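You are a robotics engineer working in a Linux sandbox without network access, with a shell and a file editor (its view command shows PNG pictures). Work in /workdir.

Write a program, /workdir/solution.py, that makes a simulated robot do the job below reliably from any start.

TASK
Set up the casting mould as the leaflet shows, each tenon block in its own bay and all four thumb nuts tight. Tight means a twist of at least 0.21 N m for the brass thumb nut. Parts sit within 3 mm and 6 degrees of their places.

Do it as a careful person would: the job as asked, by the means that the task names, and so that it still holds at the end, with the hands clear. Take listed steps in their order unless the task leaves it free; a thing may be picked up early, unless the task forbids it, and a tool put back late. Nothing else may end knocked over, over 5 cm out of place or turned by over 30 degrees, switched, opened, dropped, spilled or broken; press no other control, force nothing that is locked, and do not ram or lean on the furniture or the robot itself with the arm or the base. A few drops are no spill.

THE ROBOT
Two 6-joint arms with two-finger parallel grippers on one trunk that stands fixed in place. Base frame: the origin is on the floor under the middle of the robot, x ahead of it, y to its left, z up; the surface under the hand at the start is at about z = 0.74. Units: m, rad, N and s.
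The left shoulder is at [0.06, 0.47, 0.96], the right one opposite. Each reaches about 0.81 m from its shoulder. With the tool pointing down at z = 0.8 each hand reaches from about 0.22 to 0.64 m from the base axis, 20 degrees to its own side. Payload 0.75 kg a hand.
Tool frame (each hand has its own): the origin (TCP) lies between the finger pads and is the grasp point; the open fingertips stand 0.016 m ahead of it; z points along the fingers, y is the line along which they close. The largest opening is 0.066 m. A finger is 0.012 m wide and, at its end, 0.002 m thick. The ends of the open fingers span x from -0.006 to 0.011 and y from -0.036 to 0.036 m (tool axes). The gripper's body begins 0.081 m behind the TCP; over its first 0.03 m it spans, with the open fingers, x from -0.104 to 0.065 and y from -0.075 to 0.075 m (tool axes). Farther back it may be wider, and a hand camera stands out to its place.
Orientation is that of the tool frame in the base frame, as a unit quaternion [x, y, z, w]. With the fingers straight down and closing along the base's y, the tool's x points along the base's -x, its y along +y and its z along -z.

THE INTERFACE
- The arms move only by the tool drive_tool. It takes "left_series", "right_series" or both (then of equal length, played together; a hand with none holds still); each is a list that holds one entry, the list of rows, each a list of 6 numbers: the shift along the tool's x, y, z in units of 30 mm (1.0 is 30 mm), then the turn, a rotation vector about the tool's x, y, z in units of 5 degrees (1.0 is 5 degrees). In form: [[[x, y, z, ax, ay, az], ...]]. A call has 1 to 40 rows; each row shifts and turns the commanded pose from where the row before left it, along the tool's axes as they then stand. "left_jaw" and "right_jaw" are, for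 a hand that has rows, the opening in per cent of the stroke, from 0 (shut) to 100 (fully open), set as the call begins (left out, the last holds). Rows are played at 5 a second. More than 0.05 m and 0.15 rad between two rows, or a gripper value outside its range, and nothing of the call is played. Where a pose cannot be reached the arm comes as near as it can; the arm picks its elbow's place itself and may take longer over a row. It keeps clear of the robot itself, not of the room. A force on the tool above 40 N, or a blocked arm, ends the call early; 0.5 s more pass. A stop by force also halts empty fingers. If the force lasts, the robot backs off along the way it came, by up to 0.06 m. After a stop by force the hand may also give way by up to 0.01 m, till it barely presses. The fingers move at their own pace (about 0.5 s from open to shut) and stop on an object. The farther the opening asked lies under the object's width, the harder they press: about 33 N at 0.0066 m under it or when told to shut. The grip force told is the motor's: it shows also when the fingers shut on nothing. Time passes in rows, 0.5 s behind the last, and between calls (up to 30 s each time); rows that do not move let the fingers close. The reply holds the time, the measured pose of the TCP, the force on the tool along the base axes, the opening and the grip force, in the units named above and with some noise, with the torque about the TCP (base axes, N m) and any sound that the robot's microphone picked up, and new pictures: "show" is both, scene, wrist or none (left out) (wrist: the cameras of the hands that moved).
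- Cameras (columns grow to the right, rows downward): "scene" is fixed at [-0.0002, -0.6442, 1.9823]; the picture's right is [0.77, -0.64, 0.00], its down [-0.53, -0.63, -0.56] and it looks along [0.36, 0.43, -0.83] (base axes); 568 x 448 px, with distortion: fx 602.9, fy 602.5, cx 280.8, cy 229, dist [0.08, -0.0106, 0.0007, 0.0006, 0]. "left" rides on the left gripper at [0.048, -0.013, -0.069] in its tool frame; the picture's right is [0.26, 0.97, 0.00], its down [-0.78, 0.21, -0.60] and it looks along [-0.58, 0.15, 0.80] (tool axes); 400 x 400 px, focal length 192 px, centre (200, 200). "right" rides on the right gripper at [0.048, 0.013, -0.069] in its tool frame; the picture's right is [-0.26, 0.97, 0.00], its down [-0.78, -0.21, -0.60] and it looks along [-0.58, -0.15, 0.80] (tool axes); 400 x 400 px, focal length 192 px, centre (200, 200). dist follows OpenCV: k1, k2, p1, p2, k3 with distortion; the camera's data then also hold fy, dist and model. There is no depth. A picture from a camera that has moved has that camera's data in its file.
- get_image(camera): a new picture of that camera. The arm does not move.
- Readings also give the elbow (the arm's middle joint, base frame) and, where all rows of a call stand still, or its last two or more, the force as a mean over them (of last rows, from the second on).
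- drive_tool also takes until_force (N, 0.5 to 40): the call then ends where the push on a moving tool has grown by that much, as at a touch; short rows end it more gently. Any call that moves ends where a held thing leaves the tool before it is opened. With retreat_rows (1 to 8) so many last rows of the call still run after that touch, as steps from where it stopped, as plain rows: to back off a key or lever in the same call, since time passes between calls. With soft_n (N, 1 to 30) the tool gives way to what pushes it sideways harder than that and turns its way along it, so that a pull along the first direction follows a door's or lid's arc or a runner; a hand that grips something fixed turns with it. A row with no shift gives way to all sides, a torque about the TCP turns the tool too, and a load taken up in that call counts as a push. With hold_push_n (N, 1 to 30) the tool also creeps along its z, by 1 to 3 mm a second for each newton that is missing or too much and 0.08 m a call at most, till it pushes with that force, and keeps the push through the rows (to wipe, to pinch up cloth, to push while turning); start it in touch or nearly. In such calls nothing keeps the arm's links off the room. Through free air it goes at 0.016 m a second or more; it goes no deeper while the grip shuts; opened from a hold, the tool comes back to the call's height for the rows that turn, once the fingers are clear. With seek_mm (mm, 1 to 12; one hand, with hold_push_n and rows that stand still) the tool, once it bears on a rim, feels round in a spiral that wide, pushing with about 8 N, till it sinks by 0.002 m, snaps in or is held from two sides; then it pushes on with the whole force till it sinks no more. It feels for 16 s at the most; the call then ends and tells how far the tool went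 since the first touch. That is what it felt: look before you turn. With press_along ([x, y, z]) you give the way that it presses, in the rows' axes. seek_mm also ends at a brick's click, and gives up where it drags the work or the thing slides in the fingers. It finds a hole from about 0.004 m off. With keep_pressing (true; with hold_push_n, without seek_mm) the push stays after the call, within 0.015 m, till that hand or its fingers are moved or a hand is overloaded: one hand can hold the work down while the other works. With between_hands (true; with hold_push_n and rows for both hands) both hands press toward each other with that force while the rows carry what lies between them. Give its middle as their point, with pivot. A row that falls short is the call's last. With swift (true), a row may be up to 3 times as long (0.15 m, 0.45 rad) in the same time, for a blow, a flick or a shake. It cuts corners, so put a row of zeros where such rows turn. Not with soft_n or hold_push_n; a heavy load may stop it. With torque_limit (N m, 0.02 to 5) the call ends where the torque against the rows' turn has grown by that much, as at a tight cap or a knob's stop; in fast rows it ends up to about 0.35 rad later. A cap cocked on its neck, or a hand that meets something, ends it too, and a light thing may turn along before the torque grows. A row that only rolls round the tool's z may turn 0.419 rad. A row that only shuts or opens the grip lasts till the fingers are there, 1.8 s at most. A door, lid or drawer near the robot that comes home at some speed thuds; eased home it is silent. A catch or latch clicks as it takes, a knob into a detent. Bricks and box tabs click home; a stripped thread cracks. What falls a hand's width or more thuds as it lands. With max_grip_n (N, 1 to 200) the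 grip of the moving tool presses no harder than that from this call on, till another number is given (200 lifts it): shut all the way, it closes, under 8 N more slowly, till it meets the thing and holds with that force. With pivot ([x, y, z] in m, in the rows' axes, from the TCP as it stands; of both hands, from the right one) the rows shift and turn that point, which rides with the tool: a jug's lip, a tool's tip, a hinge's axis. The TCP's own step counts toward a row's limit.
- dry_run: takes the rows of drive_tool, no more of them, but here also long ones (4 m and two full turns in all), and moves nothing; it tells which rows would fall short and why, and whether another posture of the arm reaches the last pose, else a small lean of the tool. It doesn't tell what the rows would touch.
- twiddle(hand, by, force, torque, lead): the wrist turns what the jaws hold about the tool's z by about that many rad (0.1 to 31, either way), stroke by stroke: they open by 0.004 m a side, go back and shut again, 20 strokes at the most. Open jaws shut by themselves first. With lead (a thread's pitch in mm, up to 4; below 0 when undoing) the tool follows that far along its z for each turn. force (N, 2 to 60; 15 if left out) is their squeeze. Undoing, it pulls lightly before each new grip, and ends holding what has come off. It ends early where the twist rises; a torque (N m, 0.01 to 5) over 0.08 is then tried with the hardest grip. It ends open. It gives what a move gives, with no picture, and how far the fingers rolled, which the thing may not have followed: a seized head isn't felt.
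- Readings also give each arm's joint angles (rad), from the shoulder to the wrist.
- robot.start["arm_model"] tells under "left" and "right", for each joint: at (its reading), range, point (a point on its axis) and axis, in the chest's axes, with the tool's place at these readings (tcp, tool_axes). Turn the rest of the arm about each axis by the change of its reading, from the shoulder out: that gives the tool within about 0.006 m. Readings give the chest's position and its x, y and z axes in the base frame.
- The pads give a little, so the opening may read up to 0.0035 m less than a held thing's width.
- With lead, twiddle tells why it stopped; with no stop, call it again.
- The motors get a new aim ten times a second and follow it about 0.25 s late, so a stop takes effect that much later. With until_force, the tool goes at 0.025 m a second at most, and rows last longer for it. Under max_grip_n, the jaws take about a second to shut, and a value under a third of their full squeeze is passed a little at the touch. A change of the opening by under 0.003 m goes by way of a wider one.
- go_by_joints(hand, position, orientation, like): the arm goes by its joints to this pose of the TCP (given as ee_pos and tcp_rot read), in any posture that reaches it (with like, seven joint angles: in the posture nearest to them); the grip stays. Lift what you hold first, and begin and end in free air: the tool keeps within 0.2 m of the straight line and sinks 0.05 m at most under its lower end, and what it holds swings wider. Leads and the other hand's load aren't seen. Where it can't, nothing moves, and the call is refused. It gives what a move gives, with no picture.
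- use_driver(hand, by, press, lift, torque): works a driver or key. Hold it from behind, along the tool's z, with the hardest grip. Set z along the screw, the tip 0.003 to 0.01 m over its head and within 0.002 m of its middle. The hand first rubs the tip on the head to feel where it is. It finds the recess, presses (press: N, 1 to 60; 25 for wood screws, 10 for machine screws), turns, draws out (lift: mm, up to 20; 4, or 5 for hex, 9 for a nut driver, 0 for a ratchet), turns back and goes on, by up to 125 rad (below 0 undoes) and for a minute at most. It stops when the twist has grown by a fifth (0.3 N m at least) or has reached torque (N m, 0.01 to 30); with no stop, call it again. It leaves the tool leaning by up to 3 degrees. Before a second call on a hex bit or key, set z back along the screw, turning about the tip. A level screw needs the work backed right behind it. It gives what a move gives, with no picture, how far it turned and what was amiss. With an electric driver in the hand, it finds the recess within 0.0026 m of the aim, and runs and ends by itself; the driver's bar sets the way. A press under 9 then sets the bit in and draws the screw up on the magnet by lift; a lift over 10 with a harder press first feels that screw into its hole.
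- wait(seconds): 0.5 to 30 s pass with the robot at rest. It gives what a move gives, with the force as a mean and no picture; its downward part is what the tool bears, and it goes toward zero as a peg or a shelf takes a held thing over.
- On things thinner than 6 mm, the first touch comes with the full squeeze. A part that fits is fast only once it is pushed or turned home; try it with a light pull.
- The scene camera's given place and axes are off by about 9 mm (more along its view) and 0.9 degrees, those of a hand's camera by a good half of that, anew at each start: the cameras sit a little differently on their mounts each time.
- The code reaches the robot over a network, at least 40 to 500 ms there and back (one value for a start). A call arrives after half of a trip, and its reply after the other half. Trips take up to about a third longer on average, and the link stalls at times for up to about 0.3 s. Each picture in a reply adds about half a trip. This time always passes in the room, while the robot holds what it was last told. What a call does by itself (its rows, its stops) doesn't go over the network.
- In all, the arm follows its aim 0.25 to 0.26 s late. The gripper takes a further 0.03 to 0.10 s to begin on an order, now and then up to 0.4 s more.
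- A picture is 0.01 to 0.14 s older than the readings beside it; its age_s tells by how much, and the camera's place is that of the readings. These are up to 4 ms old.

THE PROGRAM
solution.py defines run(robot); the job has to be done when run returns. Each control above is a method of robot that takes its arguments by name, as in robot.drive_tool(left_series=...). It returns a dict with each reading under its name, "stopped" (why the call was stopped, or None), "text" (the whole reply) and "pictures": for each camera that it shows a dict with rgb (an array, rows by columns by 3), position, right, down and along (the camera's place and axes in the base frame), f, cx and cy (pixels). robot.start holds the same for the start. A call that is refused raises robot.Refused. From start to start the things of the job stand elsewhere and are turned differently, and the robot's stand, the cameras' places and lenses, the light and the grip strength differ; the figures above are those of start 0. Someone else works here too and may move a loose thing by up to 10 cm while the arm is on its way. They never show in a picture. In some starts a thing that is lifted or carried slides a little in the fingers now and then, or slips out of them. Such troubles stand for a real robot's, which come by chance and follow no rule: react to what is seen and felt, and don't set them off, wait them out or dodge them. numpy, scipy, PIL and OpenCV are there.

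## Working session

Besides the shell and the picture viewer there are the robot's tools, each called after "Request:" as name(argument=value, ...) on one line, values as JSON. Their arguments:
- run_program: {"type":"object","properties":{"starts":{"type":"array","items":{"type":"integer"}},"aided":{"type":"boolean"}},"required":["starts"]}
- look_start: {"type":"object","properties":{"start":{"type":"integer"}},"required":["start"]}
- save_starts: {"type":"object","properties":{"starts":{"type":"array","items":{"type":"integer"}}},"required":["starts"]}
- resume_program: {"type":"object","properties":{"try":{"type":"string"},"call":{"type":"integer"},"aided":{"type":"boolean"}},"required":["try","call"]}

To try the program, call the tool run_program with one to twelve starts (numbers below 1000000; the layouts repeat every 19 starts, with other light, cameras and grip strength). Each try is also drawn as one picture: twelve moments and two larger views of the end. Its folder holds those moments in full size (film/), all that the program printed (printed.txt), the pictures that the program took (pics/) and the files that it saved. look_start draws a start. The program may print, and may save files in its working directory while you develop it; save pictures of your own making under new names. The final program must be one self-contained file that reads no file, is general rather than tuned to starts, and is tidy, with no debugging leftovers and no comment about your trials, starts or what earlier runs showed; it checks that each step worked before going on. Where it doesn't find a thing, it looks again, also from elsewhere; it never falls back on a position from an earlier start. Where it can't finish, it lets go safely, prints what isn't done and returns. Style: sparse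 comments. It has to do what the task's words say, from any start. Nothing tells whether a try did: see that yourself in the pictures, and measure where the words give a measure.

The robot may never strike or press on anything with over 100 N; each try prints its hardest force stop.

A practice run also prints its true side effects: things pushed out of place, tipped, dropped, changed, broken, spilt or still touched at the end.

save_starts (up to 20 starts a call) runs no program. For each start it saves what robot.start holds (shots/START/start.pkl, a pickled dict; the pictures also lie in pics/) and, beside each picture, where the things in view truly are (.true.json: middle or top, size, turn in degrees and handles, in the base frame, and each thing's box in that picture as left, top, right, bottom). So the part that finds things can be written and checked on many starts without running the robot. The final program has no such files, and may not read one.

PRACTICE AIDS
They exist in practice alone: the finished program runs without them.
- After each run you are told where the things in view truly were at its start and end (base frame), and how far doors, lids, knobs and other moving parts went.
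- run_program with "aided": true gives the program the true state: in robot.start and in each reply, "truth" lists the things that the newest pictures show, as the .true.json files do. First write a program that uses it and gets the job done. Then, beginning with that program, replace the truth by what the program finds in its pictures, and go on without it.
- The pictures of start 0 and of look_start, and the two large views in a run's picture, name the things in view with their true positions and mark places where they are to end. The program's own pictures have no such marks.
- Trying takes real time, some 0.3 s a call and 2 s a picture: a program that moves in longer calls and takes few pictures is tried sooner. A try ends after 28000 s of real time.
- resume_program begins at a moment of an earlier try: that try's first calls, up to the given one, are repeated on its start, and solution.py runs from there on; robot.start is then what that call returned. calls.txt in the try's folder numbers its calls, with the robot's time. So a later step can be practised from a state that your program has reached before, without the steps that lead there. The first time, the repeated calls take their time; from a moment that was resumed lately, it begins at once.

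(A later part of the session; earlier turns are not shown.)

Request:
run_program(starts=[75,76,77,78,79,80,81,82,83,84,85,86])

```text
start 75: the program ran to its end; ended at 3004 s after 1277 calls; force stops 0; side effects: none; picture: runs/039_start75/film.png
truly, at the start (base frame, m): red tenon block middle [0.375, -0.146, 0.756], turned 126.0 degrees; green tenon block middle [0.388, -0.377, 0.756], turned -48.0 degrees; blue tenon block middle [0.763, -0.323, 0.756], turned -167.0 degrees; yellow end wall middle [0.631, 0.277, 0.775], turned -90.0 degrees; yellow end wall middle [0.678, 0.277, 0.775], turned -90.0 degrees; white bay wall middle [0.447, 0.277, 0.773], turned -90.0 degrees; white bay wall middle [0.492, 0.277, 0.773], turned -90.0 degrees; white bay wall middle [0.537, 0.277, 0.773], turned -90.0 degrees; white bay wall middle [0.582, 0.277, 0.773], turned -90.0 degrees; aluminium clamp bar middle [0.56, -0.127, 0.768], turned -90.0 degrees; aluminium clamp bar middle [0.393, -0.224, 0.756], turned 97.0 degrees; thick red washer middle [0.591, -0.35, 0.756], turned -5.0 degrees; thick red washer middle [0.585, -0.392, 0.744], turned 97.0 degrees; thick red washer middle [0.351, -0.285, 0.744], turned 140.0 degrees; thick red washer middle [0.663, -0.234, 0.756], turned -116.0 degrees; brass thumb nut middle [0.549, -0.254, 0.76], turned -179.0 degrees
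truly, at the end (base frame, m): red tenon block middle [0.5, 0.068, 0.785], turned 90.0 degrees; green tenon block middle [0.545, 0.068, 0.785], turned 90.0 degrees; blue tenon block middle [0.591, 0.068, 0.785], turned 90.0 degrees; yellow end wall middle [0.544, -0.062, 0.792], turned 180.0 degrees; yellow end wall middle [0.545, 0.104, 0.792], turned 0.0 degrees; white bay wall middle [0.614, 0.021, 0.795], turned -90.0 degrees; white bay wall middle [0.568, 0.021, 0.795], turned -90.0 degrees; white bay wall middle [0.476, 0.021, 0.795], turned -90.0 degrees; white bay wall middle [0.522, 0.021, 0.795], turned -90.0 degrees; aluminium clamp bar middle [0.544, -0.02, 0.822], turned -90.0 degrees; aluminium clamp bar middle [0.545, 0.063, 0.822], turned -90.0 degrees; thick red washer middle [0.64, -0.02, 0.832], turned 51.0 degrees; thick red washer middle [0.64, 0.063, 0.832], turned 125.0 degrees; thick red washer middle [0.449, 0.065, 0.832], turned -55.0 degrees; brass thumb nut middle [0.448, -0.02, 0.845], turned 153.0 degrees; brass thumb nut middle [0.64, -0.021, 0.844], turned 165.0 degrees
washer at (96, 42) mm on the plate: the washer cannot be put in as it is held
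The thumb nut at (96, 42) mm on the plate is tight: 0.29 N m were read.
The thumb nut at (96, -42) mm on the plate is tight: 0.40 N m were read.
The thumb nut at (-96, 42) mm on the plate is tight: 0.27 N m were read.
The thumb nut at (-96, -42) mm on the plate is tight: 0.31 N m were read.

start 76: the program ran to its end; ended at 2712 s after 1127 calls; force stops 0; side effects: none; picture: runs/039_start76/film.png
truly, at the start (base frame, m): red tenon block middle [0.364, -0.402, 0.756], turned -94.0 degrees; green tenon block middle [0.306, -0.285, 0.756], turned -5.0 degrees; blue tenon block middle [0.551, -0.379, 0.762], turned -38.0 degrees; yellow end wall middle [0.691, 0.346, 0.763], turned -97.0 degrees; yellow end wall middle [0.628, 0.277, 0.775], turned -90.0 degrees; white bay wall middle [0.397, 0.277, 0.773], turned -90.0 degrees; white bay wall middle [0.442, 0.277, 0.773], turned -90.0 degrees; white bay wall middle [0.487, 0.277, 0.773], turned -90.0 degrees; white bay wall middle [0.532, 0.277, 0.773], turned -90.0 degrees; aluminium clamp bar middle [0.51, -0.127, 0.768], turned -90.0 degrees; aluminium clamp bar middle [0.51, -0.183, 0.768], turned -90.0 degrees; thick red washer middle [0.54, -0.438, 0.744], turned -108.0 degrees; thick red washer middle [0.581, -0.305, 0.756], turned -110.0 degrees; thick red washer middle [0.729, -0.251, 0.744], turned -62.0 degrees; thick red washer middle [0.754, -0.343, 0.744], turned -60.0 degrees; brass thumb nut middle [0.686, -0.32, 0.748], turned -171.0 degrees
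truly, at the end (base frame, m): red tenon block middle [0.448, 0.071, 0.785], turned 88.0 degrees; green tenon block middle [0.494, 0.069, 0.785], turned -92.0 degrees; blue tenon block middle [0.54, 0.068, 0.785], turned 88.0 degrees; yellow end wall middle [0.495, 0.105, 0.792], turned -2.0 degrees; yellow end wall middle [0.49, -0.06, 0.792], turned 178.0 degrees; white bay wall middle [0.515, 0.022, 0.795], turned 88.0 degrees; white bay wall middle [0.561, 0.02, 0.795], turned -92.0 degrees; white bay wall middle [0.424, 0.025, 0.795], turned -92.0 degrees; white bay wall middle [0.47, 0.023, 0.795], turned -92.0 degrees; aluminium clamp bar middle [0.494, 0.065, 0.822], turned -92.0 degrees; aluminium clamp bar middle [0.491, -0.018, 0.822], turned -92.0 degrees; thick red washer middle [0.587, -0.023, 0.832], turned -144.0 degrees; thick red washer middle [0.59, 0.062, 0.832], turned -10.0 degrees; thick red washer middle [0.398, 0.068, 0.833], turned -46.0 degrees; thick red washer middle [0.396, -0.016, 0.832], turned -80.0 degrees; brass thumb nut middle [0.396, -0.016, 0.845], turned -129.0 degrees
clamp bar at (0, -42) mm on the plate: the right arm stopped: stopped in row 5 (right hand): the held thing left the tool; the commanded pose is now the measured one
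clamp bar at (0, -42) mm on the plate: the clamp bar cannot be put in as it is held
The thumb nut at (96, 42) mm on the plate is tight: 0.50 N m were read.
The thumb nut at (96, -42) mm on the plate is tight: 0.42 N m were read.
The thumb nut at (-96, 42) mm on the plate is tight: 0.38 N m were read.
The thumb nut at (-96, -42) mm on the plate is tight: 0.45 N m were read.

start 77: the program ran to its end; ended at 2349 s after 1153 calls; force stops 0; side effects: none; picture: runs/039_start77/film.png
truly, at the start (base frame, m): red tenon block middle [0.307, -0.15, 0.756], turned -5.0 degrees; green tenon block middle [0.391, -0.24, 0.768], turned 58.0 degrees; blue tenon block middle [0.521, -0.268, 0.768], turned -22.0 degrees; yellow end wall middle [0.581, 0.277, 0.775], turned -90.0 degrees; yellow end wall middle [0.628, 0.277, 0.775], turned -90.0 degrees; white bay wall middle [0.397, 0.277, 0.773], turned -90.0 degrees; white bay wall middle [0.442, 0.277, 0.773], turned -90.0 degrees; white bay wall middle [0.487, 0.277, 0.773], turned -90.0 degrees; white bay wall middle [0.532, 0.277, 0.773], turned -90.0 degrees; aluminium clamp bar middle [0.51, -0.127, 0.768], turned -90.0 degrees; aluminium clamp bar middle [0.51, -0.183, 0.768], turned -90.0 degrees; thick red washer middle [0.409, -0.327, 0.756], turned -58.0 degrees; thick red washer middle [0.497, -0.409, 0.744], turned 18.0 degrees; thick red washer middle [0.466, -0.333, 0.756], turned 65.0 degrees; thick red washer middle [0.425, -0.438, 0.744], turned -112.0 degrees; brass thumb nut middle [0.343, -0.377, 0.748], turned -104.0 degrees
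truly, at the end (base frame, m): red tenon block middle [0.446, 0.072, 0.785], turned 88.0 degrees; green tenon block middle [0.492, 0.071, 0.785], turned 89.0 degrees; blue tenon block middle [0.537, 0.07, 0.785], turned 89.0 degrees; yellow end wall middle [0.488, -0.058, 0.792], turned 178.0 degrees; yellow end wall middle [0.493, 0.108, 0.792], turned -2.0 degrees; white bay wall middle [0.513, 0.023, 0.795], turned 88.0 degrees; white bay wall middle [0.559, 0.023, 0.795], turned -92.0 degrees; white bay wall middle [0.422, 0.026, 0.795], turned -92.0 degrees; white bay wall middle [0.468, 0.025, 0.795], turned -92.0 degrees; aluminium clamp bar middle [0.491, 0.067, 0.822], turned -92.0 degrees; aluminium clamp bar middle [0.489, -0.017, 0.822], turned -92.0 degrees; thick red washer middle [0.396, 0.07, 0.833], turned 53.0 degrees; thick red washer middle [0.585, -0.02, 0.832], turned 114.0 degrees; thick red washer middle [0.588, 0.064, 0.832], turned 98.0 degrees; thick red washer middle [0.393, -0.014, 0.832], turned 12.0 degrees; brass thumb nut middle [0.393, -0.014, 0.845], turned 167.0 degrees
thumb nut at (-96, -42) mm on the plate: something is in the way of the right hand
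The thumb nut at (96, 42) mm on the plate is tight: 0.39 N m were read.
The thumb nut at (96, -42) mm on the plate is tight: 0.42 N m were read.
The thumb nut at (-96, 42) mm on the plate is tight: 0.46 N m were read.
The thumb nut at (-96, -42) mm on the plate is tight: 0.47 N m were read.

start 78: the program ran to its end; ended at 2707 s after 1815 calls; force stops 0; side effects: none; picture: runs/039_start78/film.png
truly, at the start (base frame, m): red tenon block middle [0.401, -0.195, 0.768], turned 93.0 degrees; green tenon block middle [0.46, -0.172, 0.768], turned -60.0 degrees; blue tenon block middle [0.701, -0.173, 0.756], turned -110.0 degrees; yellow end wall middle [0.581, 0.377, 0.775], turned -90.0 degrees; yellow end wall middle [0.629, 0.462, 0.775], turned -91.0 degrees; white bay wall middle [0.397, 0.377, 0.773], turned -90.0 degrees; white bay wall middle [0.442, 0.377, 0.773], turned -90.0 degrees; white bay wall middle [0.487, 0.377, 0.773], turned -90.0 degrees; white bay wall middle [0.532, 0.377, 0.773], turned -90.0 degrees; aluminium clamp bar middle [0.51, -0.027, 0.768], turned -90.0 degrees; aluminium clamp bar middle [0.562, -0.277, 0.746], turned 88.0 degrees; thick red washer middle [0.327, -0.14, 0.744], turned 8.0 degrees; thick red washer middle [0.539, -0.065, 0.756], turned -102.0 degrees; thick red washer middle [0.417, -0.097, 0.756], turned -11.0 degrees; thick red washer middle [0.564, -0.188, 0.756], turned -40.0 degrees; brass thumb nut middle [0.359, -0.024, 0.751], turned 128.0 degrees
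truly, at the end (base frame, m): red tenon block middle [0.45, 0.169, 0.785], turned 90.0 degrees; green tenon block middle [0.495, 0.168, 0.785], turned -89.0 degrees; blue tenon block middle [0.542, 0.168, 0.785], turned 90.0 degrees; yellow end wall middle [0.495, 0.038, 0.792], turned 0.0 degrees; yellow end wall middle [0.494, 0.205, 0.792], turned 0.0 degrees; white bay wall middle [0.269, 0.159, 0.761], turned -60.0 degrees; white bay wall middle [0.442, 0.377, 0.773], turned -90.0 degrees; white bay wall middle [0.487, 0.377, 0.773], turned -90.0 degrees; white bay wall middle [0.532, 0.377, 0.773], turned -90.0 degrees; aluminium clamp bar middle [0.51, -0.027, 0.768], turned -90.0 degrees; aluminium clamp bar middle [0.562, -0.277, 0.746], turned 88.0 degrees; thick red washer middle [0.327, -0.14, 0.744], turned 8.0 degrees; thick red washer middle [0.539, -0.065, 0.756], turned -102.0 degrees; thick red washer middle [0.417, -0.097, 0.756], turned -11.0 degrees; thick red washer middle [0.564, -0.188, 0.756], turned -40.0 degrees; brass thumb nut middle [0.358, -0.024, 0.751], turned 130.0 degrees
end wall at (0, -83) mm on the plate: the left arm stopped: stopped in row 5 (left hand): the held thing left the tool; the commanded pose is now the measured one
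bay wall at (69, 0) mm on the plate: the bay wall does not go in
bay wall at (69, 0) mm on the plate: the bay wall does not go in
bay wall at (69, 0) mm on the plate: the bay wall does not go in
bay wall at (69, 0) mm on the plate: the bay wall does not go in
bay wall at (69, 0) mm on the plate: the bay wall does not go in
bay wall at (69, 0) mm on the plate: the bay wall does not go in
bay wall at (69, 0) mm on the plate: the bay wall does not go in
bay wall at (69, 0) mm on the plate: the bay wall does not go in
bay wall at (69, 0) mm on the plate: the bay wall does not go in
bay wall at (69, 0) mm on the plate: the bay wall does not go in
bay wall at (69, 0) mm on the plate: the bay wall does not go in
bay wall at (69, 0) mm on the plate: the bay wall does not go in
Not done: the bay wall at (69, 0) mm on the plate is not in place.
Not done: the bay wall at (23, 0) mm on the plate is not in place.
Not done: the bay wall at (-23, 0) mm on the plate is not in place.
Not done: the bay wall at (-69, 0) mm on the plate is not in place.
Not done: the clamp bar at (0, 42) mm on the plate is not in place.
Not done: the clamp bar at (0, -42) mm on the plate is not in place.
Not done: the washer at (96, 42) mm on the plate is not in place.
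Not done: the washer at (96, -42) mm on the plate is not in place.
Not done: the washer at (-96, 42) mm on the plate is not in place.
Not done: the washer at (-96, -42) mm on the plate is not in place.
Not done: the thumb nut at (96, 42) mm on the plate is not in place.
Not done: the thumb nut at (96, -42) mm on the plate is not in place.
Not done: the thumb nut at (-96, 42) mm on the plate is not in place.
Not done: the thumb nut at (-96, -42) mm on the plate is not in place.

start 79: the program ran to its end; ended at 2441 s after 1235 calls; force stops 1, the hardest at 40 N; side effects: none; picture: runs/039_start79/film.png
truly, at the start (base frame, m): red tenon block middle [0.497, -0.4, 0.756], turned 165.0 degrees; green tenon block middle [0.31, -0.202, 0.756], turned -18.0 degrees; blue tenon block middle [0.349, -0.338, 0.762], turned 165.0 degrees; yellow end wall middle [0.581, 0.277, 0.775], turned -90.0 degrees; yellow end wall middle [0.628, 0.277, 0.775], turned -90.0 degrees; white bay wall middle [0.397, 0.277, 0.773], turned -90.0 degrees; white bay wall middle [0.442, 0.277, 0.773], turned -90.0 degrees; white bay wall middle [0.487, 0.277, 0.773], turned -90.0 degrees; white bay wall middle [0.532, 0.277, 0.773], turned -90.0 degrees; aluminium clamp bar middle [0.51, -0.127, 0.768], turned -90.0 degrees; aluminium clamp bar middle [0.51, -0.183, 0.768], turned -90.0 degrees; thick red washer middle [0.363, -0.153, 0.751], turned 21.0 degrees; thick red washer middle [0.412, -0.356, 0.756], turned -108.0 degrees; thick red washer middle [0.49, -0.325, 0.756], turned -70.0 degrees; thick red washer middle [0.337, -0.277, 0.744], turned -117.0 degrees; brass thumb nut middle [0.338, -0.055, 0.748], turned 172.0 degrees
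truly, at the end (base frame, m): red tenon block middle [0.447, 0.07, 0.785], turned 88.0 degrees; green tenon block middle [0.493, 0.068, 0.785], turned -92.0 degrees; blue tenon block middle [0.539, 0.067, 0.785], turned -92.0 degrees; yellow end wall middle [0.489, -0.061, 0.792], turned 178.0 degrees; yellow end wall middle [0.494, 0.105, 0.792], turned -2.0 degrees; white bay wall middle [0.422, 0.024, 0.795], turned -92.0 degrees; white bay wall middle [0.56, 0.02, 0.795], turned -92.0 degrees; white bay wall middle [0.468, 0.022, 0.795], turned -92.0 degrees; white bay wall middle [0.514, 0.021, 0.795], turned -92.0 degrees; aluminium clamp bar middle [0.492, 0.064, 0.822], turned -91.0 degrees; aluminium clamp bar middle [0.49, -0.02, 0.822], turned -92.0 degrees; thick red washer middle [0.588, 0.062, 0.832], turned 21.0 degrees; thick red washer middle [0.397, 0.067, 0.832], turned 176.0 degrees; thick red washer middle [0.586, -0.022, 0.832], turned 17.0 degrees; thick red washer middle [0.395, -0.016, 0.832], turned 7.0 degrees; brass thumb nut middle [0.589, 0.061, 0.845], turned 98.0 degrees
washer at (96, 42) mm on the plate: the fingers did not close on the washer
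washer at (96, 42) mm on the plate: the washer does not go in
washer at (96, -42) mm on the plate: the right arm stopped: stopped in row 4 (right hand): the held thing left the tool; the commanded pose is now the measured one
The thumb nut at (96, 42) mm on the plate is tight: 0.45 N m were read.
The thumb nut at (96, -42) mm on the plate is tight: 0.39 N m were read.
The thumb nut at (-96, 42) mm on the plate is tight: 0.44 N m were read.
The thumb nut at (-96, -42) mm on the plate is tight: 0.42 N m were read.

start 80: the program ran to its end; ended at 2776 s after 1311 calls; force stops 0; side effects: none; picture: runs/039_start80/film.png
truly, at the start (base frame, m): red tenon block middle [0.35, -0.262, 0.756], turned 158.0 degrees; green tenon block middle [0.425, -0.238, 0.768], turned -82.0 degrees; blue tenon block middle [0.561, -0.252, 0.768], turned -113.0 degrees; yellow end wall middle [0.631, 0.277, 0.775], turned -90.0 degrees; yellow end wall middle [0.678, 0.277, 0.775], turned -90.0 degrees; white bay wall middle [0.447, 0.277, 0.773], turned -90.0 degrees; white bay wall middle [0.492, 0.277, 0.773], turned -90.0 degrees; white bay wall middle [0.537, 0.277, 0.773], turned -90.0 degrees; white bay wall middle [0.582, 0.277, 0.773], turned -90.0 degrees; aluminium clamp bar middle [0.56, -0.127, 0.768], turned -90.0 degrees; aluminium clamp bar middle [0.665, -0.415, 0.746], turned -85.0 degrees; thick red washer middle [0.411, -0.355, 0.75], turned -130.0 degrees; thick red washer middle [0.534, -0.173, 0.756], turned -130.0 degrees; thick red washer middle [0.337, 0.018, 0.744], turned 109.0 degrees; brass thumb nut middle [0.734, -0.262, 0.748], turned -41.0 degrees; brass thumb nut middle [0.621, -0.314, 0.76], turned -91.0 degrees
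truly, at the end (base frame, m): red tenon block middle [0.496, 0.074, 0.785], turned -93.0 degrees; green tenon block middle [0.542, 0.071, 0.785], turned -93.0 degrees; blue tenon block middle [0.588, 0.069, 0.785], turned -93.0 degrees; yellow end wall middle [0.534, -0.058, 0.792], turned 177.0 degrees; yellow end wall middle [0.544, 0.108, 0.792], turned -3.0 degrees; white bay wall middle [0.607, 0.021, 0.795], turned -93.0 degrees; white bay wall middle [0.562, 0.023, 0.795], turned -93.0 degrees; white bay wall middle [0.47, 0.029, 0.795], turned -93.0 degrees; white bay wall middle [0.516, 0.026, 0.795], turned -93.0 degrees; aluminium clamp bar middle [0.542, 0.067, 0.822], turned -94.0 degrees; aluminium clamp bar middle [0.537, -0.016, 0.822], turned -94.0 degrees; thick red washer middle [0.632, -0.022, 0.832], turned 90.0 degrees; thick red washer middle [0.441, -0.01, 0.832], turned 23.0 degrees; thick red washer middle [0.446, 0.073, 0.832], turned -94.0 degrees; thick red washer middle [0.637, 0.062, 0.832], turned 63.0 degrees; brass thumb nut middle [0.44, -0.011, 0.845], turned -55.0 degrees
The thumb nut at (96, 42) mm on the plate is tight: 0.64 N m were read.
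The thumb nut at (96, -42) mm on the plate is tight: 0.39 N m were read.
The thumb nut at (-96, 42) mm on the plate is tight: 0.51 N m were read.
The thumb nut at (-96, -42) mm on the plate is tight: 0.53 N m were read.

start 81: the program ran to its end; ended at 2883 s after 1236 calls; force stops 0; side effects: none; picture: runs/039_start81/film.png
truly, at the start (base frame, m): red tenon block middle [0.424, -0.304, 0.756], turned 106.0 degrees; green tenon block middle [0.602, -0.299, 0.756], turned -129.0 degrees; blue tenon block middle [0.569, -0.199, 0.768], turned -168.0 degrees; yellow end wall middle [0.673, 0.186, 0.763], turned -93.0 degrees; yellow end wall middle [0.702, 0.443, 0.763], turned 69.0 degrees; white bay wall middle [0.397, 0.377, 0.773], turned -90.0 degrees; white bay wall middle [0.442, 0.377, 0.773], turned -90.0 degrees; white bay wall middle [0.487, 0.377, 0.773], turned -90.0 degrees; white bay wall middle [0.532, 0.377, 0.773], turned -90.0 degrees; aluminium clamp bar middle [0.268, -0.085, 0.746], turned 164.0 degrees; aluminium clamp bar middle [0.51, -0.083, 0.768], turned -90.0 degrees; thick red washer middle [0.498, -0.126, 0.756], turned -110.0 degrees; thick red washer middle [0.632, -0.234, 0.756], turned 160.0 degrees; thick red washer middle [0.724, -0.197, 0.744], turned -12.0 degrees; thick red washer middle [0.542, -0.269, 0.744], turned -44.0 degrees; brass thumb nut middle [0.32, -0.263, 0.748], turned -111.0 degrees
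truly, at the end (base frame, m): red tenon block middle [0.452, 0.176, 0.785], turned 90.0 degrees; green tenon block middle [0.498, 0.176, 0.785], turned 90.0 degrees; blue tenon block middle [0.543, 0.177, 0.785], turned 90.0 degrees; yellow end wall middle [0.497, 0.213, 0.792], turned 0.0 degrees; yellow end wall middle [0.498, 0.047, 0.792], turned -180.0 degrees; white bay wall middle [0.567, 0.131, 0.795], turned 90.0 degrees; white bay wall middle [0.475, 0.13, 0.795], turned -90.0 degrees; white bay wall middle [0.429, 0.129, 0.795], turned -90.0 degrees; white bay wall middle [0.521, 0.13, 0.795], turned -90.0 degrees; aluminium clamp bar middle [0.498, 0.172, 0.822], turned -89.0 degrees; aluminium clamp bar middle [0.498, 0.089, 0.822], turned 90.0 degrees; thick red washer middle [0.593, 0.089, 0.832], turned -28.0 degrees; thick red washer middle [0.401, 0.171, 0.832], turned -114.0 degrees; thick red washer middle [0.593, 0.173, 0.832], turned -32.0 degrees; brass thumb nut middle [0.401, 0.088, 0.845], turned 159.0 degrees; brass thumb nut middle [0.401, 0.172, 0.845], turned -53.0 degrees
The thumb nut at (96, 42) mm on the plate is tight: 0.27 N m were read.
The thumb nut at (96, -42) mm on the plate is tight: 0.40 N m were read.
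The thumb nut at (-96, 42) mm on the plate is tight: 0.44 N m were read.
The thumb nut at (-96, -42) mm on the plate is tight: 0.48 N m were read.

start 82: the program ran to its end; ended at 2664 s after 1167 calls; force stops 0; side effects: none; picture: runs/039_start82/film.png
truly, at the start (base frame, m): red tenon block middle [0.333, -0.305, 0.756], turned 84.0 degrees; green tenon block middle [0.519, -0.177, 0.768], turned -40.0 degrees; blue tenon block middle [0.718, -0.184, 0.756], turned -59.0 degrees; yellow end wall middle [0.581, 0.327, 0.775], turned -90.0 degrees; yellow end wall middle [0.628, 0.327, 0.775], turned -90.0 degrees; white bay wall middle [0.397, 0.327, 0.773], turned -90.0 degrees; white bay wall middle [0.442, 0.327, 0.773], turned -90.0 degrees; white bay wall middle [0.487, 0.327, 0.773], turned -90.0 degrees; white bay wall middle [0.532, 0.327, 0.773], turned -90.0 degrees; aluminium clamp bar middle [0.51, -0.077, 0.768], turned -90.0 degrees; aluminium clamp bar middle [0.641, -0.398, 0.746], turned 96.0 degrees; thick red washer middle [0.376, -0.36, 0.744], turned 57.0 degrees; thick red washer middle [0.592, -0.14, 0.756], turned -159.0 degrees; thick red washer middle [0.335, -0.225, 0.744], turned 11.0 degrees; brass thumb nut middle [0.445, -0.291, 0.76], turned 128.0 degrees; brass thumb nut middle [0.355, -0.138, 0.754], turned -87.0 degrees
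truly, at the end (base frame, m): red tenon block middle [0.441, 0.134, 0.785], turned 93.0 degrees; green tenon block middle [0.487, 0.136, 0.785], turned 93.0 degrees; blue tenon block middle [0.533, 0.139, 0.785], turned 93.0 degrees; yellow end wall middle [0.493, 0.007, 0.792], turned -177.0 degrees; yellow end wall middle [0.485, 0.173, 0.792], turned 3.0 degrees; white bay wall middle [0.558, 0.092, 0.795], turned -87.0 degrees; white bay wall middle [0.512, 0.09, 0.795], turned 93.0 degrees; white bay wall middle [0.42, 0.086, 0.795], turned -87.0 degrees; white bay wall middle [0.466, 0.088, 0.795], turned -87.0 degrees; aluminium clamp bar middle [0.491, 0.049, 0.822], turned -88.0 degrees; aluminium clamp bar middle [0.487, 0.132, 0.822], turned -88.0 degrees; thick red washer middle [0.395, 0.044, 0.832], turned 7.0 degrees; thick red washer middle [0.391, 0.128, 0.832], turned -118.0 degrees; thick red washer middle [0.582, 0.136, 0.832], turned 12.0 degrees; thick red washer middle [0.586, 0.052, 0.832], turned -66.0 degrees; brass thumb nut middle [0.391, 0.127, 0.845], turned -9.0 degrees
end wall at (0, -83) mm on the plate: the end wall has slipped out of the fingers
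The thumb nut at (96, 42) mm on the plate is tight: 0.38 N m were read.
The thumb nut at (96, -42) mm on the plate is tight: 0.49 N m were read.
The thumb nut at (-96, 42) mm on the plate is tight: 0.33 N m were read.
The thumb nut at (-96, -42) mm on the plate is tight: 0.43 N m were read.

start 83: the program ran to its end; ended at 3464 s after 1561 calls; force stops 0; side effects: none; picture: runs/039_start83/film.png
truly, at the start (base frame, m): red tenon block middle [0.378, -0.036, 0.756], turned 110.0 degrees; green tenon block middle [0.738, -0.293, 0.756], turned -76.0 degrees; blue tenon block middle [0.373, -0.219, 0.756], turned -4.0 degrees; yellow end wall middle [0.631, 0.277, 0.775], turned -90.0 degrees; yellow end wall middle [0.678, 0.277, 0.775], turned -90.0 degrees; white bay wall middle [0.447, 0.277, 0.773], turned -90.0 degrees; white bay wall middle [0.492, 0.277, 0.773], turned -90.0 degrees; white bay wall middle [0.537, 0.277, 0.773], turned -90.0 degrees; white bay wall middle [0.582, 0.277, 0.773], turned -90.0 degrees; aluminium clamp bar middle [0.56, -0.127, 0.768], turned -90.0 degrees; aluminium clamp bar middle [0.56, -0.183, 0.768], turned -90.0 degrees; thick red washer middle [0.504, -0.446, 0.744], turned 161.0 degrees; thick red washer middle [0.338, -0.346, 0.744], turned -175.0 degrees; thick red washer middle [0.599, -0.268, 0.756], turned 48.0 degrees; thick red washer middle [0.537, -0.387, 0.744], turned 57.0 degrees; brass thumb nut middle [0.372, -0.142, 0.748], turned 172.0 degrees
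truly, at the end (base frame, m): green tenon block middle [0.546, 0.068, 0.785], turned -90.0 degrees; blue tenon block middle [0.591, 0.069, 0.785], turned 90.0 degrees; yellow end wall middle [0.545, -0.061, 0.792], turned 180.0 degrees; yellow end wall middle [0.545, 0.105, 0.792], turned 0.0 degrees; white bay wall middle [0.408, 0.14, 0.762], turned -95.0 degrees; white bay wall middle [0.32, 0.14, 0.761], turned -119.0 degrees; white bay wall middle [0.32, -0.178, 0.761], turned -89.0 degrees; white bay wall middle [0.36, -0.021, 0.761], turned -90.0 degrees; aluminium clamp bar middle [0.56, -0.127, 0.768], turned -90.0 degrees; aluminium clamp bar middle [0.56, -0.183, 0.768], turned -90.0 degrees; thick red washer middle [0.504, -0.446, 0.744], turned 161.0 degrees; thick red washer middle [0.338, -0.346, 0.744], turned -175.0 degrees; thick red washer middle [0.599, -0.268, 0.756], turned 48.0 degrees; thick red washer middle [0.537, -0.387, 0.744], turned 57.0 degrees; brass thumb nut middle [0.372, -0.142, 0.748], turned 172.0 degrees; brass thumb nut middle [0.66, -0.379, 0.748], turned -137.0 degrees
blue tenon block at (46, 47) mm on the plate: the blue tenon block does not go in
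end wall at (0, -83) mm on the plate: the right arm stopped: stopped in row 9 (right hand): the held thing left the tool; the commanded pose is now the measured one
end wall at (0, -83) mm on the plate: the end wall has slipped out of the fingers
bay wall at (69, 0) mm on the plate: the bay wall cannot be put in as it is held
bay wall at (69, 0) mm on the plate: the bay wall cannot be put in as it is held
bay wall at (69, 0) mm on the plate: the bay wall cannot be put in as it is held
bay wall at (69, 0) mm on the plate: the bay wall cannot be put in as it is held
bay wall at (69, 0) mm on the plate: the bay wall cannot be put in as it is held
bay wall at (69, 0) mm on the plate: the left arm stopped: stopped in row 9 (left hand): the held thing left the tool; the commanded pose is now the measured one
bay wall at (69, 0) mm on the plate: the bay wall cannot be put in as it is held
bay wall at (69, 0) mm on the plate: the bay wall cannot be put in as it is held
bay wall at (69, 0) mm on the plate: the bay wall cannot be put in as it is held
bay wall at (69, 0) mm on the plate: the right arm stopped: stopped in row 1 (left hand): the held thing left the tool; the commanded pose is now the measured one
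the bay wall has slipped out of the fingers
bay wall at (69, 0) mm on the plate: the bay wall cannot be put in as it is held
bay wall at (69, 0) mm on the plate: the bay wall cannot be put in as it is held
Not done: the bay wall at (69, 0) mm on the plate is not in place.
Not done: the bay wall at (23, 0) mm on the plate is not in place.
Not done: the bay wall at (-23, 0) mm on the plate is not in place.
Not done: the bay wall at (-69, 0) mm on the plate is not in place.
Not done: the clamp bar at (0, 42) mm on the plate is not in place.
Not done: the clamp bar at (0, -42) mm on the plate is not in place.
Not done: the washer at (96, 42) mm on the plate is not in place.
Not done: the washer at (96, -42) mm on the plate is not in place.
Not done: the washer at (-96, 42) mm on the plate is not in place.
Not done: the washer at (-96, -42) mm on the plate is not in place.
Not done: the thumb nut at (96, 42) mm on the plate is not in place.
Not done: the thumb nut at (96, -42) mm on the plate is not in place.
Not done: the thumb nut at (-96, 42) mm on the plate is not in place.
Not done: the thumb nut at (-96, -42) mm on the plate is not in place.

start 84: the program ran to its end; ended at 2680 s after 1094 calls; force stops 0; side effects: none; picture: runs/039_start84/film.png
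truly, at the start (base frame, m): red tenon block middle [0.695, -0.321, 0.756], turned 145.0 degrees; green tenon block middle [0.581, -0.399, 0.756], turned -26.0 degrees; blue tenon block middle [0.336, -0.163, 0.756], turned 73.0 degrees; yellow end wall middle [0.581, 0.277, 0.775], turned -90.0 degrees; yellow end wall middle [0.628, 0.277, 0.775], turned -90.0 degrees; white bay wall middle [0.397, 0.277, 0.773], turned -90.0 degrees; white bay wall middle [0.442, 0.277, 0.773], turned -90.0 degrees; white bay wall middle [0.487, 0.277, 0.773], turned -90.0 degrees; white bay wall middle [0.532, 0.277, 0.773], turned -90.0 degrees; aluminium clamp bar middle [0.365, -0.242, 0.758], turned -91.0 degrees; aluminium clamp bar middle [0.51, -0.183, 0.768], turned -90.0 degrees; thick red washer middle [0.633, -0.442, 0.744], turned -23.0 degrees; thick red washer middle [0.463, -0.351, 0.756], turned 115.0 degrees; thick red washer middle [0.355, -0.304, 0.744], turned -109.0 degrees; thick red washer middle [0.331, -0.403, 0.744], turned -161.0 degrees; brass thumb nut middle [0.524, -0.395, 0.748], turned 117.0 degrees
truly, at the end (base frame, m): red tenon block middle [0.448, 0.069, 0.785], turned -93.0 degrees; green tenon block middle [0.494, 0.066, 0.785], turned 87.0 degrees; blue tenon block middle [0.54, 0.065, 0.785], turned 87.0 degrees; yellow end wall middle [0.488, -0.063, 0.792], turned 178.0 degrees; yellow end wall middle [0.495, 0.103, 0.792], turned -2.0 degrees; white bay wall middle [0.423, 0.022, 0.795], turned -93.0 degrees; white bay wall middle [0.561, 0.017, 0.795], turned -93.0 degrees; white bay wall middle [0.469, 0.02, 0.795], turned -93.0 degrees; white bay wall middle [0.514, 0.019, 0.795], turned -93.0 degrees; aluminium clamp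 bar middle [0.494, 0.062, 0.822], turned 87.0 degrees; aluminium clamp bar middle [0.491, -0.021, 0.822], turned -92.0 degrees; thick red washer middle [0.589, 0.058, 0.832], turned -145.0 degrees; thick red washer middle [0.586, -0.025, 0.832], turned -167.0 degrees; thick red washer middle [0.398, 0.067, 0.833], turned 101.0 degrees; brass thumb nut middle [0.394, -0.018, 0.845], turned 156.0 degrees; brass thumb nut middle [0.586, -0.026, 0.845], turned 44.0 degrees
The thumb nut at (96, 42) mm on the plate is tight: 0.46 N m were read.
The thumb nut at (96, -42) mm on the plate is tight: 0.34 N m were read.
The thumb nut at (-96, 42) mm on the plate is tight: 0.30 N m were read.
The thumb nut at (-96, -42) mm on the plate is tight: 0.38 N m were read.

start 85: the program ran to its end; ended at 2891 s after 1393 calls; force stops 0; side effects: none; picture: runs/039_start85/film.png
truly, at the start (base frame, m): red tenon block middle [0.498, -0.389, 0.756], turned 122.0 degrees; green tenon block middle [0.354, -0.167, 0.756], turned -18.0 degrees; blue tenon block middle [0.553, -0.26, 0.768], turned -25.0 degrees; yellow end wall middle [0.631, 0.277, 0.775], turned -90.0 degrees; yellow end wall middle [0.678, 0.277, 0.775], turned -90.0 degrees; white bay wall middle [0.447, 0.277, 0.773], turned -90.0 degrees; white bay wall middle [0.492, 0.277, 0.773], turned -90.0 degrees; white bay wall middle [0.537, 0.277, 0.773], turned -90.0 degrees; white bay wall middle [0.582, 0.277, 0.773], turned -90.0 degrees; aluminium clamp bar middle [0.56, -0.127, 0.768], turned -90.0 degrees; aluminium clamp bar middle [0.56, -0.183, 0.768], turned -90.0 degrees; thick red washer middle [0.616, -0.266, 0.756], turned -166.0 degrees; thick red washer middle [0.65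, -0.429, 0.744], turned -178.0 degrees; thick red washer middle [0.619, -0.355, 0.756], turned 3.0 degrees; thick red washer middle [0.704, -0.418, 0.744], turned -29.0 degrees; brass thumb nut middle [0.76, -0.331, 0.748], turned 38.0 degrees
truly, at the end (base frame, m): red tenon block middle [0.494, 0.071, 0.785], turned -91.0 degrees; green tenon block middle [0.54, 0.07, 0.785], turned 88.0 degrees; blue tenon block middle [0.585, 0.07, 0.785], turned -91.0 degrees; yellow end wall middle [0.537, -0.059, 0.792], turned 179.0 degrees; yellow end wall middle [0.54, 0.107, 0.792], turned -1.0 degrees; white bay wall middle [0.607, 0.022, 0.795], turned -91.0 degrees; white bay wall middle [0.561, 0.023, 0.795], turned -91.0 degrees; white bay wall middle [0.516, 0.023, 0.795], turned -91.0 degrees; white bay wall middle [0.47, 0.024, 0.795], turned -91.0 degrees; aluminium clamp bar middle [0.538, -0.017, 0.822], turned -91.0 degrees; aluminium clamp bar middle [0.539, 0.065, 0.822], turned 89.0 degrees; thick red washer middle [0.444, 0.067, 0.832], turned 179.0 degrees; thick red washer middle [0.442, -0.016, 0.833], turned -137.0 degrees; thick red washer middle [0.635, 0.065, 0.832], turned 13.0 degrees; thick red washer middle [0.633, -0.019, 0.832], turned -41.0 degrees; brass thumb nut middle [0.442, -0.017, 0.845], turned 126.0 degrees
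blue tenon block at (46, 47) mm on the plate: the blue tenon block does not go in
blue tenon block at (46, 47) mm on the plate: the blue tenon block cannot be put in as it is held
blue tenon block at (46, 47) mm on the plate: the blue tenon block cannot be put in as it is held
The thumb nut at (96, 42) mm on the plate is tight: 0.39 N m were read.
The thumb nut at (96, -42) mm on the plate is tight: 0.43 N m were read.
The thumb nut at (-96, 42) mm on the plate is tight: 0.32 N m were read.
The thumb nut at (-96, -42) mm on the plate is tight: 0.36 N m were read.

start 86: the program ran to its end; ended at 2571 s after 1158 calls; force stops 0; side effects: none; picture: runs/039_start86/film.png
truly, at the start (base frame, m): red tenon block middle [0.719, -0.271, 0.756], turned -163.0 degrees; green tenon block middle [0.378, -0.359, 0.756], turned 37.0 degrees; blue tenon block middle [0.319, -0.12, 0.756], turned 165.0 degrees; yellow end wall middle [0.581, 0.327, 0.775], turned -90.0 degrees; yellow end wall middle [0.628, 0.327, 0.775], turned -90.0 degrees; white bay wall middle [0.397, 0.327, 0.773], turned -90.0 degrees; white bay wall middle [0.442, 0.327, 0.773], turned -90.0 degrees; white bay wall middle [0.487, 0.327, 0.773], turned -90.0 degrees; white bay wall middle [0.532, 0.327, 0.773], turned -90.0 degrees; aluminium clamp bar middle [0.51, -0.077, 0.768], turned -90.0 degrees; aluminium clamp bar middle [0.51, -0.133, 0.768], turned -90.0 degrees; thick red washer middle [0.608, -0.4, 0.744], turned -130.0 degrees; thick red washer middle [0.578, -0.211, 0.756], turned 169.0 degrees; thick red washer middle [0.298, -0.27, 0.744], turned 107.0 degrees; thick red washer middle [0.251, -0.007, 0.744], turned 161.0 degrees; brass thumb nut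 middle [0.588, -0.323, 0.755], turned -179.0 degrees
truly, at the end (base frame, m): red tenon block middle [0.46, 0.122, 0.785], turned -92.0 degrees; green tenon block middle [0.506, 0.121, 0.785], turned 88.0 degrees; blue tenon block middle [0.551, 0.119, 0.785], turned -92.0 degrees; yellow end wall middle [0.501, -0.009, 0.792], turned 178.0 degrees; yellow end wall middle [0.506, 0.157, 0.792], turned -2.0 degrees; white bay wall middle [0.572, 0.072, 0.795], turned -92.0 degrees; white bay wall middle [0.527, 0.073, 0.795], turned 88.0 degrees; white bay wall middle [0.435, 0.076, 0.795], turned -92.0 degrees; white bay wall middle [0.481, 0.075, 0.795], turned -92.0 degrees; aluminium clamp bar middle [0.502, 0.033, 0.822], turned -92.0 degrees; aluminium clamp bar middle [0.506, 0.117, 0.822], turned 88.0 degrees; thick red washer middle [0.598, 0.03, 0.832], turned -95.0 degrees; thick red washer middle [0.409, 0.12, 0.833], turned -102.0 degrees; thick red washer middle [0.407, 0.036, 0.832], turned -136.0 degrees; brass thumb nut middle [0.406, 0.036, 0.845], turned -119.0 degrees; brass thumb nut middle [0.409, 0.12, 0.845], turned 33.0 degrees
clamp bar at (0, 42) mm on the plate: the clamp bar has slipped out of the fingers
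thumb nut at (-96, -42) mm on the plate: something is in the way of the left hand
The thumb nut at (96, 42) mm on the plate is tight: 0.56 N m were read.
The thumb nut at (96, -42) mm on the plate is tight: 0.32 N m were read.
The thumb nut at (-96, 42) mm on the plate is tight: 0.37 N m were read.
The thumb nut at (-96, -42) mm on the plate is tight: 0.43 N m were read.
```

View /workdir/runs/039_start83/film.png

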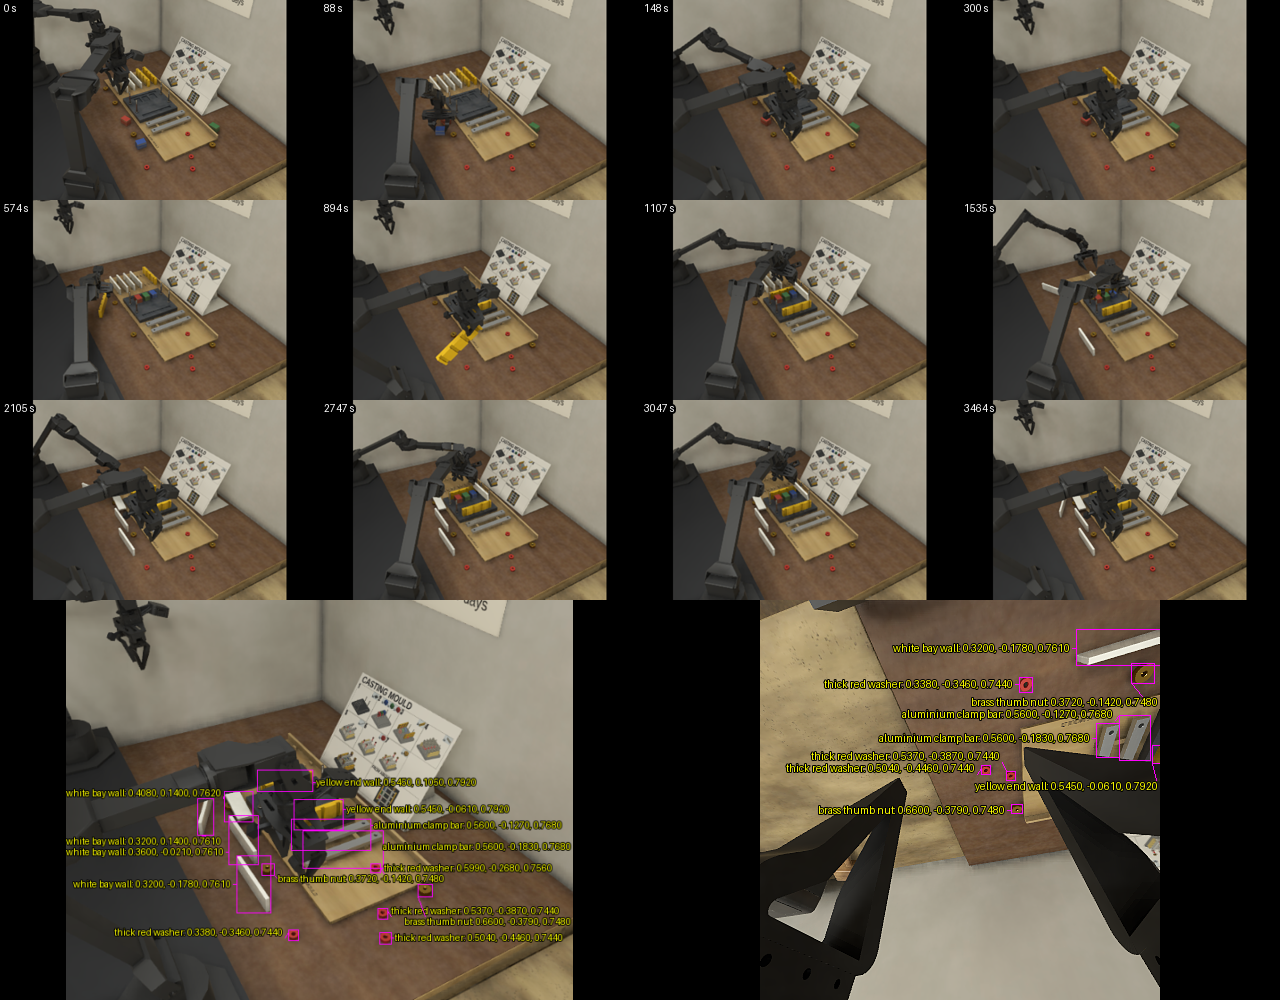

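```bash
cd /workdir; ls runs/039_start83; ls runs/039_start83/pics | wc -l; ls runs/039_start83/pics | head -6; head -c 1500 runs/039_start83/calls.txt; cat runs/039_start83/pics/$(ls runs/039_start83/pics | grep json | sed -n 30p)
```

```text
calls.txt
film
film.png
pics
printed.txt
solution.py
1204
000_left.json
000_left.png
000_right.json
000_right.png
000_scene.json
000_scene.png
1 2.0 s go_by_joints
2 4.1 s go_by_joints
3 4.7 s get_image
4 7.6 s drive_tool
5 8.2 s get_image
6 11.3 s drive_tool
7 11.8 s get_image
8 14.5 s drive_tool
9 15.0 s get_image
10 18.5 s drive_tool
11 19.0 s get_image
12 22.2 s drive_tool
13 22.7 s get_image
14 25.2 s drive_tool
15 25.6 s get_image
16 29.3 s drive_tool
17 31.9 s drive_tool
18 32.4 s get_image
19 35.5 s drive_tool
20 36.0 s get_image
21 38.6 s drive_tool
22 39.2 s get_image
23 42.6 s drive_tool
24 43.1 s get_image
25 46.4 s drive_tool
26 47.0 s get_image
27 49.5 s drive_tool
28 50.0 s get_image
29 54.0 s drive_tool
30 67.4 s drive_tool
31 68.0 s get_image
32 70.3 s drive_tool
33 72.5 s drive_tool
34 74.8 s drive_tool
35 77.2 s drive_tool
36 79.0 s drive_tool
37 81.1 s drive_tool
38 81.5 s get_image
39 84.8 s drive_tool
40 85.3 s get_image
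41 88.0 s drive_tool
42 90.3 s drive_tool
43 92.1 s drive_tool
44 93.2 s drive_tool
45 95.8 s drive_tool
46 98.2 s drive_tool
47 99.4 s go_by_joints
48 103.4 s drive_tool
49 109.1 s drive_tool
50 109.6 s get_image
51 111.5 s drive_tool
52 112.0 s get_image
53 114.3 s drive_tool
54 116.6 s drive_tool
55 118.8 s drive_tool
56 121.3 s drive_tool
57 123.0 s drive_tool
58 125.1 s drive_tool
59 125.6 s get_image
60 131.5 s drive_tool
61 132.0 s get_image
62 134.7 s drive_tool
63 136.9 s drive_tool
64 140.0 s drive_tool
65 140.5 s get_image
66 142.7 s drive_tool
67 143.2 s get_image
68 145.8 s drive_tool
69 148.0 s drive_tool
70 151.2 s drive_tool
71 151.8 s get_image
72 154.3 s drive{"position": [0.3512, 0.127, 0.8333], "right": [0.9824, 0.1243, -0.1393], "down": [0.1474, -0.0586, 0.9873], "along": [0.1146, -0.9905, -0.0758], "f": 191.6, "cx": 200.0, "cy": 200.0, "age_s": 0.083}
```

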